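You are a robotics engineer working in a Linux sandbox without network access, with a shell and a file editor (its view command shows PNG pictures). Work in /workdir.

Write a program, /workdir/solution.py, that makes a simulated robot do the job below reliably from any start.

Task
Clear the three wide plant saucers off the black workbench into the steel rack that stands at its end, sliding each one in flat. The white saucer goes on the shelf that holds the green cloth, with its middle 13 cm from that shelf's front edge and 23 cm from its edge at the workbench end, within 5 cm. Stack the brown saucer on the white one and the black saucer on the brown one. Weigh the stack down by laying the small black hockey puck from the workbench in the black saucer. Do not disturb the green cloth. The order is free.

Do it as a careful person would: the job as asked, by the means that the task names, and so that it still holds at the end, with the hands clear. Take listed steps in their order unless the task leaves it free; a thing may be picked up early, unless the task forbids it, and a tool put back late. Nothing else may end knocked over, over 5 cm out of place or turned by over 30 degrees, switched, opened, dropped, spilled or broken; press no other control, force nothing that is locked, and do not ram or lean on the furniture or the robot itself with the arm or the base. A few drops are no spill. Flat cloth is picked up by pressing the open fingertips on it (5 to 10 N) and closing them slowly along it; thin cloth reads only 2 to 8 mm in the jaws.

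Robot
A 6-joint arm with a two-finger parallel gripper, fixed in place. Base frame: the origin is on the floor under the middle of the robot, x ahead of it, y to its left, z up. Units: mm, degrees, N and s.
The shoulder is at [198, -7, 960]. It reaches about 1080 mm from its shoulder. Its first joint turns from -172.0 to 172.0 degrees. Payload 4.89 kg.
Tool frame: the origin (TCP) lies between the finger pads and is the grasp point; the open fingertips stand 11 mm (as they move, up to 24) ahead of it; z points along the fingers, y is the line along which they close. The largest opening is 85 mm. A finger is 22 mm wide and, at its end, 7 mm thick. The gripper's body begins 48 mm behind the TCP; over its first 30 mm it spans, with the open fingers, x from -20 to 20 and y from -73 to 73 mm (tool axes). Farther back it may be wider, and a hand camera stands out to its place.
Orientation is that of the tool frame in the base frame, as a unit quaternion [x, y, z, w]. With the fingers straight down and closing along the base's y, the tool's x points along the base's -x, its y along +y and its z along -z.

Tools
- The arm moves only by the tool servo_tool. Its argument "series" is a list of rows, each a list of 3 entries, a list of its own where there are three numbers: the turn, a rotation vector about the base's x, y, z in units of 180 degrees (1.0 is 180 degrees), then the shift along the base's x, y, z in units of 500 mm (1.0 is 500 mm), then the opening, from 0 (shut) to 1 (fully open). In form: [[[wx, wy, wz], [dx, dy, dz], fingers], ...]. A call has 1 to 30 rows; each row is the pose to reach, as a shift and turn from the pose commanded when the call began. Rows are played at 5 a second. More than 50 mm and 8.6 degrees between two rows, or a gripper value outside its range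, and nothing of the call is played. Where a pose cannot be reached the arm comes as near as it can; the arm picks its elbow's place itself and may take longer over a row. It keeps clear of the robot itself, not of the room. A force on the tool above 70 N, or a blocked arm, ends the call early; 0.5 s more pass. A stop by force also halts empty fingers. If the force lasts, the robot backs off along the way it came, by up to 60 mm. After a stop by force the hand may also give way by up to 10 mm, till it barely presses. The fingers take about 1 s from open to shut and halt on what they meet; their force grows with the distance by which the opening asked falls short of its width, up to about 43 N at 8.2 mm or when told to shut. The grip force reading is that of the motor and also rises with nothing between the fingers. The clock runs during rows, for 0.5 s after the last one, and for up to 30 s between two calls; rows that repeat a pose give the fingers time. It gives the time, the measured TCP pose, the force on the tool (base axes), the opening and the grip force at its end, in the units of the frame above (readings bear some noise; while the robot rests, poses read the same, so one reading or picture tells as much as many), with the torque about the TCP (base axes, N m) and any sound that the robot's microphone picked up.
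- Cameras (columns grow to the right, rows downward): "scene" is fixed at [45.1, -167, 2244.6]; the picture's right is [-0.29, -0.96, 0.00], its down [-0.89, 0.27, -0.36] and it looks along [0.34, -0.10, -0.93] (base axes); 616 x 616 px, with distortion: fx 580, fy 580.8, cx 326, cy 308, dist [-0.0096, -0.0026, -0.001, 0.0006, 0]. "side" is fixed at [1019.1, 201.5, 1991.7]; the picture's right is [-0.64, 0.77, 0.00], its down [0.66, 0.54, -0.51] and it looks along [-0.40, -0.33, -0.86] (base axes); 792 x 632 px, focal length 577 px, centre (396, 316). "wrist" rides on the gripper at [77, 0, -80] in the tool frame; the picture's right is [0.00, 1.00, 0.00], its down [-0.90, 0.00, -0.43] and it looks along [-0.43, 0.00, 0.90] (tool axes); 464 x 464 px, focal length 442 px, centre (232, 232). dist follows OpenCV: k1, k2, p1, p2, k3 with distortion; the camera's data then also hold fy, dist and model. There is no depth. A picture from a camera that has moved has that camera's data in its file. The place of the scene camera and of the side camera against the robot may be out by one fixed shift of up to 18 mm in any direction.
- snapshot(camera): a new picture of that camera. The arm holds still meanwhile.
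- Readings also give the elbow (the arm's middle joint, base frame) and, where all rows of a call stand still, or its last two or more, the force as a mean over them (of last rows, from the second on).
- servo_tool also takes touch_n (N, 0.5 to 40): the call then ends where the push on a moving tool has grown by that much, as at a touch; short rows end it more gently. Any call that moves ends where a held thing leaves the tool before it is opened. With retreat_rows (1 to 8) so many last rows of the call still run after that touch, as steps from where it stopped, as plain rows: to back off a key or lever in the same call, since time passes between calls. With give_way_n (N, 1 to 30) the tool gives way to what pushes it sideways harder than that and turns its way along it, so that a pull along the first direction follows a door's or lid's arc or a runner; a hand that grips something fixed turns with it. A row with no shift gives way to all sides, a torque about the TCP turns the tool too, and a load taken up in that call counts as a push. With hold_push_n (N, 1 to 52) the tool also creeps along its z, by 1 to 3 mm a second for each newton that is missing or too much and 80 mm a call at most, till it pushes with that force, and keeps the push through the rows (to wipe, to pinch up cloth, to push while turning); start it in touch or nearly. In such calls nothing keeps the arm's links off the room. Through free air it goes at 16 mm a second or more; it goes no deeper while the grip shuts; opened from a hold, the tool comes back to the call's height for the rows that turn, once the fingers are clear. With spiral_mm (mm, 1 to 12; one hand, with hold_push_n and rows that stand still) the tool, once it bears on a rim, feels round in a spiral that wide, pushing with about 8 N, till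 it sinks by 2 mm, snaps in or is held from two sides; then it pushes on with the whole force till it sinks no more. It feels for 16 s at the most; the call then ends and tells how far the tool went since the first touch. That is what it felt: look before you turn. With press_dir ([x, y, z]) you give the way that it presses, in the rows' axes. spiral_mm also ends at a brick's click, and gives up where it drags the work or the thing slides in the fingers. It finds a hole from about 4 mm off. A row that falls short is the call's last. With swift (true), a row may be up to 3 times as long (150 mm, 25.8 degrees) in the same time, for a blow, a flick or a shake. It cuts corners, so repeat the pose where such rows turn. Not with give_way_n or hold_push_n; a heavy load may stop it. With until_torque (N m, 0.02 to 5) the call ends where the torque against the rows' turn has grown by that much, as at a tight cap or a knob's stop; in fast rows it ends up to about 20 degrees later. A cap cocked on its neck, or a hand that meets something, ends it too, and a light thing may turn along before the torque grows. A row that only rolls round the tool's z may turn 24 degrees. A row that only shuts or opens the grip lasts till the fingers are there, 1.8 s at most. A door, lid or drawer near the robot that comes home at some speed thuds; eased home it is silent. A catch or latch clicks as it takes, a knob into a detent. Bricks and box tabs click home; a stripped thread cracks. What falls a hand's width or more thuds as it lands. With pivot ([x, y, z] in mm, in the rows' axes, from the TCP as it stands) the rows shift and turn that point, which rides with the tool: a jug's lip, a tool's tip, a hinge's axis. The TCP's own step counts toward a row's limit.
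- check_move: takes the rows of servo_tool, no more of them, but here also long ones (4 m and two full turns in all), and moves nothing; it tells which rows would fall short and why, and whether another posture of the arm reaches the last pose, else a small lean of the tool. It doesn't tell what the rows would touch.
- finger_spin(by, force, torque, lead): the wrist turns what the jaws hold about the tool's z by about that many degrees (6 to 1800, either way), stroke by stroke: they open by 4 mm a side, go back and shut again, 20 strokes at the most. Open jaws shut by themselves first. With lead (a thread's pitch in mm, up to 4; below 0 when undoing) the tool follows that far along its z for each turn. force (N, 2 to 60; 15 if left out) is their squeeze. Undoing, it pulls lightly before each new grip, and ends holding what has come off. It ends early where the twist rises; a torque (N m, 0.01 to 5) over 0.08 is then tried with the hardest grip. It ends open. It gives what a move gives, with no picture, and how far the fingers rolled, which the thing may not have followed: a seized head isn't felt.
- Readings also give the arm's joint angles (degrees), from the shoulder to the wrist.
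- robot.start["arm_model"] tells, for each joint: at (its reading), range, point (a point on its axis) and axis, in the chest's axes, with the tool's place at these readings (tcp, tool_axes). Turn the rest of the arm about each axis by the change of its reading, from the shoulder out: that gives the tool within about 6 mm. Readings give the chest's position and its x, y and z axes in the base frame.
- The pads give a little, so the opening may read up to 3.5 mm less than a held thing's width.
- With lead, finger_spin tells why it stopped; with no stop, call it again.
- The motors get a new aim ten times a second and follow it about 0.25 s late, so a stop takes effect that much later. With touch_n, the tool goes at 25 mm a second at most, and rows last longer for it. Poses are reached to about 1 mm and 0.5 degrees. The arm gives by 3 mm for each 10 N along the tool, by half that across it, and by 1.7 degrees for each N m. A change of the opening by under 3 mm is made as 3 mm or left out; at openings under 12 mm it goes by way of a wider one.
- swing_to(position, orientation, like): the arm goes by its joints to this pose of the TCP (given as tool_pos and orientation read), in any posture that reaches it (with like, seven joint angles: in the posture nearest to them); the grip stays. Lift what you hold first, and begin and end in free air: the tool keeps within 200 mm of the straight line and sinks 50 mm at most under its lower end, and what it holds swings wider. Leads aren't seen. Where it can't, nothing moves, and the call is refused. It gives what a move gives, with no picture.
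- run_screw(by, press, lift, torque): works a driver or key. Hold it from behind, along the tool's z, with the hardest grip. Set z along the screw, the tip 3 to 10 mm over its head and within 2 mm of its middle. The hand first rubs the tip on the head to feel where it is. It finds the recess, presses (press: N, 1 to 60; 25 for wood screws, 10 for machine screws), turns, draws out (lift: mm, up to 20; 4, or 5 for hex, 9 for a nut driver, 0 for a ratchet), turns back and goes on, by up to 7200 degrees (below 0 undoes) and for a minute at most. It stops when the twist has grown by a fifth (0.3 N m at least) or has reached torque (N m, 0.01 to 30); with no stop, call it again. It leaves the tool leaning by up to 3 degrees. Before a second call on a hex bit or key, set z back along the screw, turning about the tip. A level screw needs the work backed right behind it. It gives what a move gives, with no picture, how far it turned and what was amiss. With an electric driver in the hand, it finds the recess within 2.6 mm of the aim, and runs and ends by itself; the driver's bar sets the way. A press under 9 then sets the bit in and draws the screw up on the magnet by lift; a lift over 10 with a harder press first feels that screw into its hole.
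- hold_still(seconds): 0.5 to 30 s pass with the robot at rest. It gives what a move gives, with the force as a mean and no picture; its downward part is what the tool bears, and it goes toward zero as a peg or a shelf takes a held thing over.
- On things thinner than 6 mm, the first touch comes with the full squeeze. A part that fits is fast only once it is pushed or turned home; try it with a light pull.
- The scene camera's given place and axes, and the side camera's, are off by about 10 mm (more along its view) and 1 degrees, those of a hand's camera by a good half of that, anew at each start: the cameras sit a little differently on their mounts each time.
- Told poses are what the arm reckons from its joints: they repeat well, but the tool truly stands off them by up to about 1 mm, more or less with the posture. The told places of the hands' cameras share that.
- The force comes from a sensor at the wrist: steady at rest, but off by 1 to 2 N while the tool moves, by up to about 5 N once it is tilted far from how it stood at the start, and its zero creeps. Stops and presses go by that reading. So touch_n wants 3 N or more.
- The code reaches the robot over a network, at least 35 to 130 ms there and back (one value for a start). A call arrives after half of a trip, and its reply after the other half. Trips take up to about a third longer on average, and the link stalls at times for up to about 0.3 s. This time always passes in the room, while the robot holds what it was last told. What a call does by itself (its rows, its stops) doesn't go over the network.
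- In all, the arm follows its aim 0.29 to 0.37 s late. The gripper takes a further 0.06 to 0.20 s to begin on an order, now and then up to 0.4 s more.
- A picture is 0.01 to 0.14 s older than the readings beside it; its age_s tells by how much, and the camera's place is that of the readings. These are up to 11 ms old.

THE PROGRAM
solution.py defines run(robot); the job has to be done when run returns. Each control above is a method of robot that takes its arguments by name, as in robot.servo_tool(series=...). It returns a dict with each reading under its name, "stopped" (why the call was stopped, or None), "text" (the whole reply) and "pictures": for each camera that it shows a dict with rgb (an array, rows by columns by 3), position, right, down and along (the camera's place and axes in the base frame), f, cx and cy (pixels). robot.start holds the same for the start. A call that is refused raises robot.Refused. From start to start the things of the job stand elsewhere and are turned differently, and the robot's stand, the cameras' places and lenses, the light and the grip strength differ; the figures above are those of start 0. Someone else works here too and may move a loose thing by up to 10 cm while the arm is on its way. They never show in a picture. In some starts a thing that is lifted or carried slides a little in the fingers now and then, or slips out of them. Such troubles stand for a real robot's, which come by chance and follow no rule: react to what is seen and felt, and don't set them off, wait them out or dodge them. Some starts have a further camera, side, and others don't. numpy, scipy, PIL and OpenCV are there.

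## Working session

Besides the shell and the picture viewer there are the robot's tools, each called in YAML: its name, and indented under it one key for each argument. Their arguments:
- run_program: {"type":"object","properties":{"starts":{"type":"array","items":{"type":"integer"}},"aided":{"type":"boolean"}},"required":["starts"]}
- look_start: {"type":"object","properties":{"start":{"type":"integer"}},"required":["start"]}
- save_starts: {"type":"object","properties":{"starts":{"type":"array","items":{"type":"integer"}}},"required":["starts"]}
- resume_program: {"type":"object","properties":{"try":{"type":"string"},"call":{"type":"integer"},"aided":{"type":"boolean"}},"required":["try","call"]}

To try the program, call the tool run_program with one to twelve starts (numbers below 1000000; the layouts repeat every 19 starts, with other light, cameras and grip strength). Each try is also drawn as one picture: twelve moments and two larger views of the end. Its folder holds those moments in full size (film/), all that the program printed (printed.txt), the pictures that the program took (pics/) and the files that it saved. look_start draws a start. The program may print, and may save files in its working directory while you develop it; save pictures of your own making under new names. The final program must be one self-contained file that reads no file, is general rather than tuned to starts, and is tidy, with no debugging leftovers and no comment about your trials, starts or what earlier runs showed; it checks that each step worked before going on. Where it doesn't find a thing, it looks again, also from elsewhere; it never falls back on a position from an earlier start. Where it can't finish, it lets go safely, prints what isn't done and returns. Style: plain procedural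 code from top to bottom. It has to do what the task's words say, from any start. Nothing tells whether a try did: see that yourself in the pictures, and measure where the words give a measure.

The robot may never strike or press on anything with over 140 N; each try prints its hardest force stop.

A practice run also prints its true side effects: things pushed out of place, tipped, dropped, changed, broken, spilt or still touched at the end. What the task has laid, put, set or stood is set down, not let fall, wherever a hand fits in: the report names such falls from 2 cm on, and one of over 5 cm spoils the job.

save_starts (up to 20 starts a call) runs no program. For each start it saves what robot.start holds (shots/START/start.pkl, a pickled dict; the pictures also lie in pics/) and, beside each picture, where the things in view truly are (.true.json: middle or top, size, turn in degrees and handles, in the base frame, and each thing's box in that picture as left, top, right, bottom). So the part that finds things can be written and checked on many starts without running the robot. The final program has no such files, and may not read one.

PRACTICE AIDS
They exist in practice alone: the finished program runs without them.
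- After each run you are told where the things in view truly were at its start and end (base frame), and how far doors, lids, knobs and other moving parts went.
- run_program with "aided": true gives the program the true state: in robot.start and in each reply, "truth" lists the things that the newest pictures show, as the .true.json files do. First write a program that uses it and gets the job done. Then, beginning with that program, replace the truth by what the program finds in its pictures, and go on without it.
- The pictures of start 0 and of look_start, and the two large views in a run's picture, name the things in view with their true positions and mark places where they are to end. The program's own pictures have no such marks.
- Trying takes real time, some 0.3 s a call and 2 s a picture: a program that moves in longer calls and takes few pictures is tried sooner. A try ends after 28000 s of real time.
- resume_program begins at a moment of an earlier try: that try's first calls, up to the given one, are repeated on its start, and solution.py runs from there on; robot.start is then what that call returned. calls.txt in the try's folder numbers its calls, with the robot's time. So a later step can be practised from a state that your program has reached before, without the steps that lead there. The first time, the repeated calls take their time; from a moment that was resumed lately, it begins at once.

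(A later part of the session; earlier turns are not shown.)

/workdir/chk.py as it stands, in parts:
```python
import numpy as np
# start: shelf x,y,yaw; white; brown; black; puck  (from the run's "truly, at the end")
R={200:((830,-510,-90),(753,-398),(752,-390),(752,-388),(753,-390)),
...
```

View /workdir/runs/026_start201/film.png

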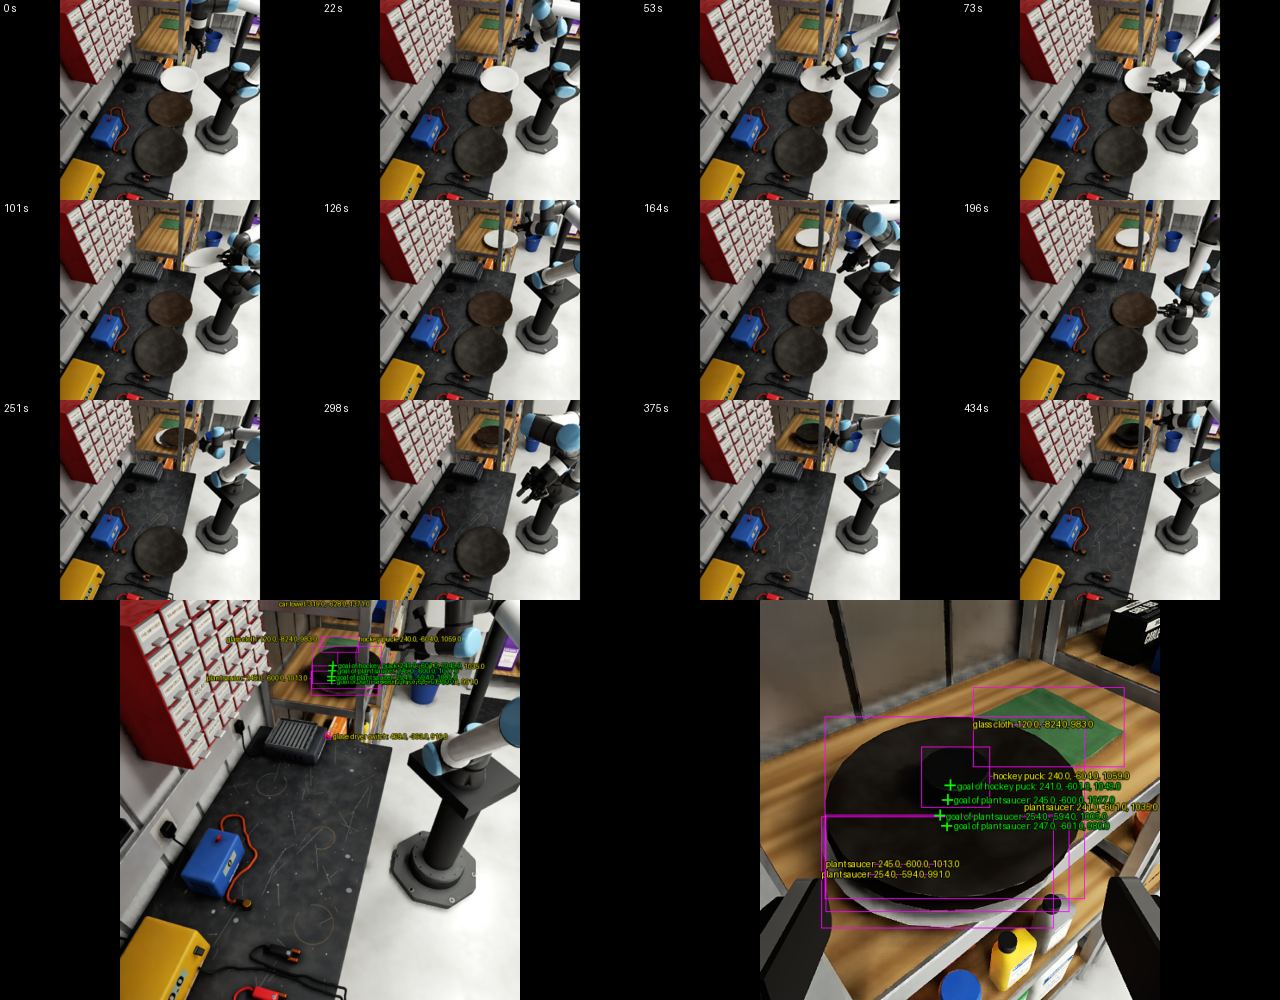

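run_program:
  starts: [212,213,214,215,216,217,218]

```text
start 212: the program ran to its end; ended at 402 s after 159 calls; force stops 0; side effects: none; picture: runs/027_start212/film.png
truly, at the start (base frame, mm): plant saucer middle [600.0, -10.0, 891.0], turned 90.0 degrees; car care rack third shelf top [830.0, -510.0, 980.0], turned -90.0 degrees; plant saucer middle [600.0, 275.0, 891.0], turned 90.0 degrees; plant saucer middle [580.0, 560.0, 891.0], turned 90.0 degrees; hockey puck middle [907.0, 178.0, 893.0], turned -14.0 degrees; glass cloth middle [818.0, -647.0, 983.0], its own corners [[911.0, -745.0, 983.0], [916.0, -560.0, 984.0], [730.0, -553.0, 983.0], [725.0, -738.0, 983.0]], 100% lying open
truly, at the end (base frame, mm): plant saucer middle [753.0, -398.0, 991.0], turned 102.0 degrees; car care rack third shelf top [830.0, -510.0, 980.0], turned -90.0 degrees; plant saucer middle [752.0, -398.0, 1013.0], turned 76.0 degrees; plant saucer middle [752.0, -394.0, 1035.0], turned 72.0 degrees; hockey puck middle [755.0, -395.0, 1059.0], turned -21.0 degrees; glass cloth middle [818.0, -647.0, 983.0], its own corners [[911.0, -745.0, 983.0], [916.0, -560.0, 984.0], [730.0, -553.0, 983.0], [725.0, -738.0, 983.0]], 100% lying open; car towel middle [819.0, -368.0, 1371.0], its own corners [[986.0, -466.0, 1363.0], [988.0, -460.0, 1369.0], [989.0, -451.0, 1376.0], [971.0, -464.0, 1380.0]], 26% lying open
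truly, parts that move: valve caps drawer slides from 0 (shut) to 105 (open) mm: 0 at the start, 0 to 0 on the way, 0 at the end; red wire nuts drawer slides from 0 (shut) to 105 (open) mm: 0 at the start, 0 to 0 on the way, 0 at the end; battery nuts drawer slides from 0 (shut) to 105 (open) mm: 0 at the start, 0 to 0 on the way, 0 at the end; orange wire nuts drawer slides from 0 (shut) to 105 (open) mm: 0 at the start, 0 to 0 on the way, 0 at the end; toggles drawer slides from 0 (shut) to 105 (open) mm: 0 at the start, 0 to 0 on the way, 0 at the end; coin cells drawer slides from 0 (shut) to 105 (open) mm: 0 at the start, 0 to 0 on the way, 0 at the end; forty amp fuses drawer slides from 0 (shut) to 105 (open) mm: 0 at the start, 0 to 0 on the way, 0 at the end; thirty amp fuses drawer slides from 0 (shut) to 105 (open) mm: -0 at the start, -0 to -0 on the way, -0 at the end
The saucers are stacked in the rack, with the puck on top.

start 213: the program ran to its end; ended at 421 s after 160 calls; force stops 0; side effects: none; picture: runs/027_start213/film.png
truly, at the start (base frame, mm): plant saucer middle [600.0, -10.0, 891.0], turned 90.0 degrees; car care rack third shelf top [830.0, -510.0, 980.0], turned -90.0 degrees; plant saucer middle [600.0, 275.0, 891.0], turned 90.0 degrees; plant saucer middle [580.0, 560.0, 891.0], turned 90.0 degrees; hockey puck middle [903.0, 145.0, 893.0], turned -31.0 degrees; glass cloth middle [818.0, -647.0, 983.0], its own corners [[911.0, -745.0, 983.0], [916.0, -560.0, 984.0], [730.0, -553.0, 983.0], [725.0, -738.0, 983.0]], 100% lying open; glove dryer switch middle [739.0, -75.0, 916.0], turned to -0.0 degrees (shut 0.0, open 50.0)
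truly, at the end (base frame, mm): plant saucer middle [752.0, -398.0, 991.0], turned 103.0 degrees; car care rack third shelf top [830.0, -510.0, 980.0], turned -90.0 degrees; plant saucer middle [750.0, -393.0, 1013.0], turned 77.0 degrees; plant saucer middle [750.0, -383.0, 1035.0], turned 73.0 degrees; hockey puck middle [747.0, -384.0, 1059.0], turned -13.0 degrees; glass cloth middle [818.0, -647.0, 983.0], its own corners [[911.0, -745.0, 983.0], [916.0, -560.0, 984.0], [730.0, -553.0, 983.0], [725.0, -738.0, 983.0]], 100% lying open; car towel middle [819.0, -368.0, 1371.0], its own corners [[986.0, -466.0, 1363.0], [988.0, -460.0, 1369.0], [989.0, -451.0, 1376.0], [971.0, -464.0, 1380.0]], 26% lying open
truly, parts that move: glove dryer switch turns from 0 (shut) to 50 (open) degrees: -0 at the start, -0 to -0 on the way, -0 at the end; ground screws drawer slides from 0 (shut) to 105 (open) mm: 0 at the start, 0 to 0 on the way, 0 at the end; spark plugs drawer slides from 0 (shut) to 105 (open) mm: 0 at the start, 0 to 0 on the way, 0 at the end; grey wire nuts drawer slides from 0 (shut) to 105 (open) mm: 0 at the start, 0 to 0 on the way, 0 at the end; yellow terminals drawer slides from 0 (shut) to 105 (open) mm: 0 at the start, 0 to 0 on the way, 0 at the end; cable clips drawer slides from 0 (shut) to 105 (open) mm: 0 at the start, 0 to 0 on the way, 0 at the end; diodes drawer slides from 0 (shut) to 105 (open) mm: 0 at the start, 0 to 0 on the way, 0 at the end; twenty amp fuses drawer slides from 0 (shut) to 105 (open) mm: 0 at the start, 0 to 0 on the way, 0 at the end
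The saucers are stacked in the rack, with the puck on top.

start 214: the program ran to its end; ended at 408 s after 157 calls; force stops 0; side effects: none; picture: runs/027_start214/film.png
truly, at the start (base frame, mm): plant saucer middle [431.0, 417.0, 891.0], turned 135.0 degrees; car care rack third shelf top [948.0, 226.0, 980.0], turned -45.0 degrees; plant saucer middle [230.0, 619.0, 891.0], turned 135.0 degrees; plant saucer middle [14.0, 806.0, 891.0], turned 135.0 degrees; hockey puck middle [501.0, 808.0, 893.0], turned -16.0 degrees; glass cloth middle [1036.0, 120.0, 983.0], its own corners [[1171.0, 117.0, 983.0], [1044.0, 252.0, 984.0], [908.0, 125.0, 983.0], [1034.0, -10.0, 983.0]], 100% lying open; glove dryer switch middle [575.0, 469.0, 916.0], turned to -0.0 degrees (shut 0.0, open 50.0)
truly, at the end (base frame, mm): plant saucer middle [814.0, 250.0, 991.0], turned 146.0 degrees; car care rack third shelf top [948.0, 226.0, 980.0], turned -45.0 degrees; plant saucer middle [813.0, 248.0, 1013.0], turned 120.0 degrees; plant saucer middle [811.0, 251.0, 1035.0], turned 116.0 degrees; hockey puck middle [812.0, 253.0, 1059.0], turned -24.0 degrees; glass cloth middle [1036.0, 120.0, 983.0], its own corners [[1171.0, 117.0, 983.0], [1044.0, 252.0, 984.0], [908.0, 125.0, 983.0], [1034.0, -10.0, 983.0]], 100% lying open; car towel middle [840.0, 319.0, 1371.0], its own corners [[1027.0, 367.0, 1363.0], [1024.0, 373.0, 1369.0], [1018.0, 380.0, 1376.0], [1015.0, 358.0, 1380.0]], 26% lying open; car sponge middle [940.0, 106.0, 1376.0]; car sponge middle [1011.0, 177.0, 1376.0]
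truly, parts that move: glove dryer switch turns from 0 (shut) to 50 (open) degrees: -0 at the start, -0 to -0 on the way, -0 at the end; inflator switch turns from 0 (shut) to 50 (open) degrees: -0 at the start, -0 to -0 on the way, -0 at the end; battery charger switch turns from 0 (shut) to 50 (open) degrees: -0 at the start, -0 to -0 on the way, -0 at the end; reflectors drawer slides from 0 (shut) to 105 (open) mm: 0 at the start, 0 to 0 on the way, 0 at the end; cable ends drawer slides from 0 (shut) to 105 (open) mm: 0 at the start, 0 to 0 on the way, 0 at the end; chain links drawer slides from 0 (shut) to 105 (open) mm: 0 at the start, 0 to 0 on the way, 0 at the end; spoke nuts drawer slides from 0 (shut) to 105 (open) mm: 0 at the start, 0 to 0 on the way, 0 at the end; toggles drawer slides from 0 (shut) to 105 (open) mm: 0 at the start, 0 to 0 on the way, 0 at the end
The saucers are stacked in the rack, with the puck on top.

start 215: the program ran to its end; ended at 424 s after 158 calls; force stops 0; side effects: none; picture: runs/027_start215/film.png
truly, at the start (base frame, mm): plant saucer middle [417.0, -361.0, 891.0], turned 45.0 degrees; car care rack third shelf top [226.0, -877.0, 980.0], turned -135.0 degrees; plant saucer middle [619.0, -159.0, 891.0], turned 45.0 degrees; plant saucer middle [806.0, 56.0, 891.0], turned 45.0 degrees; hockey puck middle [756.0, -477.0, 893.0], turned 129.0 degrees; glass cloth middle [120.0, -965.0, 983.0], its own corners [[116.0, -1100.0, 983.0], [251.0, -973.0, 984.0], [125.0, -837.0, 983.0], [-10.0, -964.0, 983.0]], 100% lying open
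truly, at the end (base frame, mm): plant saucer middle [247.0, -744.0, 991.0], turned 29.0 degrees; car care rack third shelf top [226.0, -877.0, 980.0], turned -135.0 degrees; plant saucer middle [247.0, -744.0, 1013.0], turned 6.0 degrees; plant saucer middle [243.0, -742.0, 1035.0], turned -3.0 degrees; hockey puck middle [244.0, -742.0, 1059.0], turned 132.0 degrees; glass cloth middle [120.0, -965.0, 983.0], its own corners [[116.0, -1100.0, 983.0], [251.0, -973.0, 984.0], [125.0, -837.0, 983.0], [-10.0, -964.0, 983.0]], 100% lying open; car towel middle [318.0, -769.0, 1371.0], its own corners [[367.0, -956.0, 1363.0], [373.0, -953.0, 1369.0], [379.0, -947.0, 1376.0], [358.0, -945.0, 1380.0]], 26% lying open; glove dryer switch middle [469.0, -505.0, 916.0], turned to -0.0 degrees (shut 0.0, open 50.0)
truly, parts that move: glove dryer switch turns from 0 (shut) to 50 (open) degrees: -0 at the start, -0 to -0 on the way, -0 at the end; inflator switch turns from 0 (shut) to 50 (open) degrees: -0 at the start, -0 to -0 on the way, -0 at the end; battery charger switch turns from 0 (shut) to 50 (open) degrees: -0 at the start, -0 to -0 on the way, -0 at the end; reflectors drawer slides from 0 (shut) to 105 (open) mm: 0 at the start, 0 to 0 on the way, 0 at the end; cable ends drawer slides from 0 (shut) to 105 (open) mm: 0 at the start, 0 to 0 on the way, 0 at the end; chain links drawer slides from 0 (shut) to 105 (open) mm: 0 at the start, 0 to 0 on the way, 0 at the end; spoke nuts drawer slides from 0 (shut) to 105 (open) mm: 0 at the start, 0 to 0 on the way, 0 at the end; toggles drawer slides from 0 (shut) to 105 (open) mm: 0 at the start, 0 to 0 on the way, 0 at the end
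The saucers are stacked in the rack, with the puck on top.

start 216: the program ran to its end; ended at 379 s after 145 calls; force stops 0; side effects: none; picture: runs/027_start216/film.png
truly, at the start (base frame, mm): plant saucer middle [346.0, -431.0, 891.0], turned 45.0 degrees; car care rack third shelf top [156.0, -948.0, 980.0], turned -135.0 degrees; plant saucer middle [548.0, -230.0, 891.0], turned 45.0 degrees; plant saucer middle [735.0, -14.0, 891.0], turned 45.0 degrees; hockey puck middle [663.0, -494.0, 893.0], turned -92.0 degrees; glass cloth middle [49.0, -1036.0, 983.0], its own corners [[46.0, -1171.0, 983.0], [181.0, -1044.0, 984.0], [54.0, -908.0, 983.0], [-81.0, -1034.0, 983.0]], 100% lying open; rack bolts drawer middle [807.0, -495.0, 1240.0], slid to 0.0 (shut 0.0, open 105.0); axle nuts drawer middle [863.0, -439.0, 1240.0], slid to 0.0 (shut 0.0, open 105.0); tube patches drawer middle [751.0, -551.0, 1240.0], slid to 0.0 (shut 0.0, open 105.0); test clips drawer middle [807.0, -495.0, 1294.0], slid to 0.0 (shut 0.0, open 105.0); trailer pins drawer middle [863.0, -439.0, 1294.0], slid to 0.0 (shut 0.0, open 105.0); inflator switch middle [918.0, -274.0, 989.0], turned to -0.0 degrees (shut 0.0, open 50.0); staples drawer middle [751.0, -551.0, 1294.0], slid to 0.0 (shut 0.0, open 105.0); brake springs drawer middle [918.0, -383.0, 1240.0], slid to 0.0 (shut 0.0, open 105.0)
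truly, at the end (base frame, mm): plant saucer middle [178.0, -813.0, 991.0], turned 38.0 degrees; car care rack third shelf top [156.0, -948.0, 980.0], turned -135.0 degrees; plant saucer middle [176.0, -812.0, 1013.0], turned 5.0 degrees; plant saucer middle [173.0, -812.0, 1035.0], turned -5.0 degrees; hockey puck middle [174.0, -812.0, 1059.0], turned -108.0 degrees; glass cloth middle [49.0, -1036.0, 983.0], its own corners [[46.0, -1171.0, 983.0], [181.0, -1044.0, 984.0], [54.0, -908.0, 983.0], [-81.0, -1034.0, 983.0]], 100% lying open; car towel middle [248.0, -840.0, 1371.0], its own corners [[297.0, -1027.0, 1363.0], [303.0, -1024.0, 1369.0], [309.0, -1018.0, 1376.0], [287.0, -1015.0, 1380.0]], 26% lying open; glove dryer switch middle [399.0, -575.0, 916.0], turned to -0.0 degrees (shut 0.0, open 50.0)
truly, parts that move: rack bolts drawer slides from 0 (shut) to 105 (open) mm: 0 at the start, 0 to 0 on the way, 0 at the end; axle nuts drawer slides from 0 (shut) to 105 (open) mm: 0 at the start, 0 to 0 on the way, 0 at the end; tube patches drawer slides from 0 (shut) to 105 (open) mm: 0 at the start, 0 to 0 on the way, 0 at the end; test clips drawer slides from 0 (shut) to 105 (open) mm: 0 at the start, 0 to 0 on the way, 0 at the end; trailer pins drawer slides from 0 (shut) to 105 (open) mm: 0 at the start, 0 to 0 on the way, 0 at the end; inflator switch turns from 0 (shut) to 50 (open) degrees: -0 at the start, -0 to -0 on the way, -0 at the end; staples drawer slides from 0 (shut) to 105 (open) mm: 0 at the start, 0 to 0 on the way, 0 at the end; brake springs drawer slides from 0 (shut) to 105 (open) mm: 0 at the start, 0 to 0 on the way, 0 at the end
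The saucers are stacked in the rack, with the puck on top.

start 217: the program ran to its end; ended at 399 s after 152 calls; force stops 0; side effects: none; picture: runs/027_start217/film.png
truly, at the start (base frame, mm): plant saucer middle [382.0, -467.0, 891.0], turned 45.0 degrees; car care rack third shelf top [191.0, -983.0, 980.0], turned -135.0 degrees; plant saucer middle [583.0, -265.0, 891.0], turned 45.0 degrees; plant saucer middle [771.0, -49.0, 891.0], turned 45.0 degrees; hockey puck middle [654.0, -549.0, 893.0], turned 123.0 degrees; glass cloth middle [85.0, -1071.0, 983.0], its own corners [[81.0, -1206.0, 983.0], [216.0, -1079.0, 984.0], [90.0, -943.0, 983.0], [-46.0, -1070.0, 983.0]], 100% lying open; rack bolts drawer middle [842.0, -530.0, 1240.0], slid to 0.0 (shut 0.0, open 105.0)
truly, at the end (base frame, mm): plant saucer middle [213.0, -855.0, 991.0], turned 37.0 degrees; car care rack third shelf top [191.0, -983.0, 980.0], turned -135.0 degrees; plant saucer middle [212.0, -853.0, 1013.0], turned 7.0 degrees; plant saucer middle [214.0, -855.0, 1035.0], turned 8.0 degrees; hockey puck middle [215.0, -858.0, 1059.0], turned 163.0 degrees; glass cloth middle [85.0, -1071.0, 983.0], its own corners [[81.0, -1206.0, 983.0], [216.0, -1079.0, 984.0], [90.0, -943.0, 983.0], [-46.0, -1070.0, 983.0]], 100% lying open; car towel middle [283.0, -875.0, 1371.0], its own corners [[332.0, -1062.0, 1363.0], [338.0, -1059.0, 1369.0], [344.0, -1053.0, 1376.0], [323.0, -1051.0, 1380.0]], 26% lying open; glove dryer switch middle [434.0, -611.0, 916.0], turned to -0.0 degrees (shut 0.0, open 50.0); car sponge middle [71.0, -976.0, 1376.0]
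truly, parts that move: rack bolts drawer slides from 0 (shut) to 105 (open) mm: 0 at the start, 0 to 0 on the way, 0 at the end; spent cells drawer slides from 0 (shut) to 105 (open) mm: 0 at the start, 0 to 0 on the way, 0 at the end; blue terminals drawer slides from 0 (shut) to 105 (open) mm: 0 at the start, 0 to 0 on the way, 0 at the end; relays drawer slides from 0 (shut) to 105 (open) mm: 0 at the start, 0 to 0 on the way, 0 at the end; fresh cells drawer slides from 0 (shut) to 105 (open) mm: 0 at the start, 0 to 0 on the way, 0 at the end; spark plugs drawer slides from 0 (shut) to 105 (open) mm: 0 at the start, 0 to 0 on the way, 0 at the end; red terminals drawer slides from 0 (shut) to 105 (open) mm: 0 at the start, 0 to 0 on the way, 0 at the end; yellow terminals drawer slides from 0 (shut) to 105 (open) mm: 0 at the start, 0 to 0 on the way, 0 at the end
The saucers are stacked in the rack, with the puck on top.

start 218: the program ran to its end; ended at 404 s after 157 calls; force stops 0; side effects: none; picture: runs/027_start218/film.png
truly, at the start (base frame, mm): plant saucer middle [417.0, -361.0, 891.0], turned 45.0 degrees; car care rack third shelf top [226.0, -877.0, 980.0], turned -135.0 degrees; plant saucer middle [619.0, -159.0, 891.0], turned 45.0 degrees; plant saucer middle [806.0, 57.0, 891.0], turned 45.0 degrees; hockey puck middle [783.0, -446.0, 893.0], turned 65.0 degrees; glass cloth middle [120.0, -965.0, 983.0], its own corners [[117.0, -1100.0, 983.0], [252.0, -973.0, 984.0], [125.0, -837.0, 983.0], [-10.0, -964.0, 983.0]], 100% lying open
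truly, at the end (base frame, mm): plant saucer middle [248.0, -744.0, 991.0], turned 30.0 degrees; car care rack third shelf top [226.0, -877.0, 980.0], turned -135.0 degrees; plant saucer middle [249.0, -743.0, 1013.0], turned 4.0 degrees; plant saucer middle [242.0, -746.0, 1035.0], turned -7.0 degrees; hockey puck middle [244.0, -745.0, 1059.0], turned 55.0 degrees; glass cloth middle [120.0, -965.0, 983.0], its own corners [[117.0, -1100.0, 983.0], [252.0, -973.0, 984.0], [125.0, -837.0, 983.0], [-10.0, -964.0, 983.0]], 100% lying open; car towel middle [319.0, -769.0, 1371.0], its own corners [[367.0, -956.0, 1363.0], [373.0, -953.0, 1369.0], [380.0, -947.0, 1376.0], [358.0, -945.0, 1380.0]], 26% lying open; glove dryer switch middle [469.0, -505.0, 916.0], turned to -0.0 degrees (shut 0.0, open 50.0)
truly, parts that move: glove dryer switch turns from 0 (shut) to 50 (open) degrees: -0 at the start, -0 to -0 on the way, -0 at the end; inflator switch turns from 0 (shut) to 50 (open) degrees: -0 at the start, -0 to -0 on the way, -0 at the end; reflectors drawer slides from 0 (shut) to 105 (open) mm: 0 at the start, 0 to 0 on the way, 0 at the end; cable ends drawer slides from 0 (shut) to 105 (open) mm: 0 at the start, 0 to 0 on the way, 0 at the end; chain links drawer slides from 0 (shut) to 105 (open) mm: 0 at the start, 0 to 0 on the way, 0 at the end; spoke nuts drawer slides from 0 (shut) to 105 (open) mm: 0 at the start, 0 to 0 on the way, 0 at the end; toggles drawer slides from 0 (shut) to 105 (open) mm: 0 at the start, 0 to 0 on the way, 0 at the end; coin cells drawer slides from 0 (shut) to 105 (open) mm: 0 at the start, 0 to 0 on the way, 0 at the end
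The saucers are stacked in the rack, with the puck on top.
```

```bash
cd /workdir && python3 - <<'EOF'
s=open('chk.py').read()
new='''R={212:((830,-510,-90),(753,-398),(752,-398),(752,-394),(755,-395)),
213:((830,-510,-90),(752,-398),(750,-393),(750,-383),(747,-384)),
214:((948,226,-45),(814,250),(813,248),(811,251),(812,253)),
215:((226,-877,-135),(247,-744),(247,-744),(243,-742),(244,-742)),
216:((156,-948,-135),(178,-813),(176,-812),(173,-812),(174,-812)),
217:((191,-983,-135),(213,-855),(212,-853),(214,-855),(215,-858)),
218:((226,-877,-135),(248,-744),(249,-743),(242,-746),(244,-745))}
'''
exec('import numpy as np\n'+new+s[s.index('for s,'):])
import glob
from PIL import Image, ImageDraw
fs=sorted(glob.glob('runs/02[67]_*/pics/*wrist.png'))
last={f.split('/')[1]:f for f in fs}
sheet=Image.new('RGB',(7*200,3*200))
for i,(k,f) in enumerate(sorted(last.items())):
    im=Image.open(f).convert('RGB').resize((200,200)); ImageDraw.Draw(im).text((4,4),k[-3:],fill=(255,255,0)); sheet.paste(im,(i%7*200,i//7*200))
sheet.save('ends_sheet.png'); print(len(last))
EOF
cmp solution.py runs/027_start218/solution.py && echo same; grep -nE "^\s*#|  # " solution.py | grep -iE "trial|start [0-9]|earlier|run [0-9]|debug|layout"
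```

```text
212 white from end/front [228. 133.] miss 4 steps [1. 4. 3.]
213 white from end/front [228. 132.] miss 3 steps [ 5. 10.  3.]
214 white from end/front [228. 132.] miss 3 steps [2. 4. 2.]
215 white from end/front [231. 131.] miss 1 steps [0. 4. 1.]
216 white from end/front [229. 130.] miss 1 steps [2. 3. 1.]
217 white from end/front [234. 135.] miss 6 steps [2. 3. 3.]
218 white from end/front [230. 132.] miss 2 steps [1. 8. 2.]
19
same
```

View /workdir/ends_sheet.png

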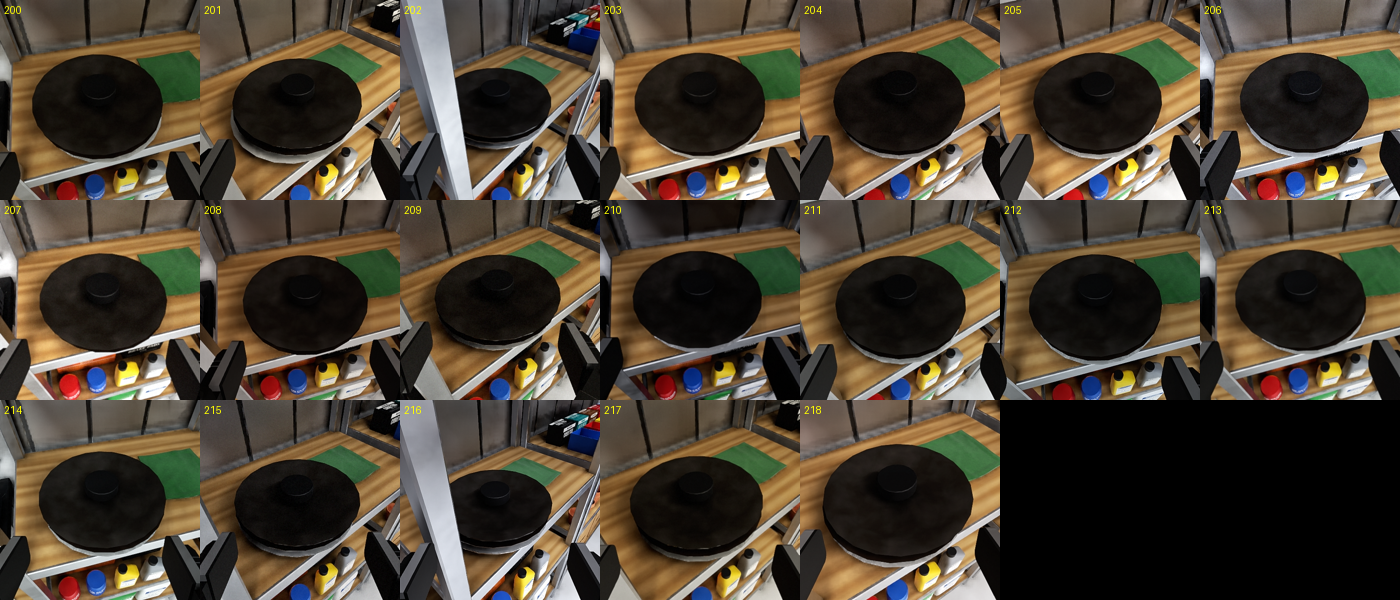

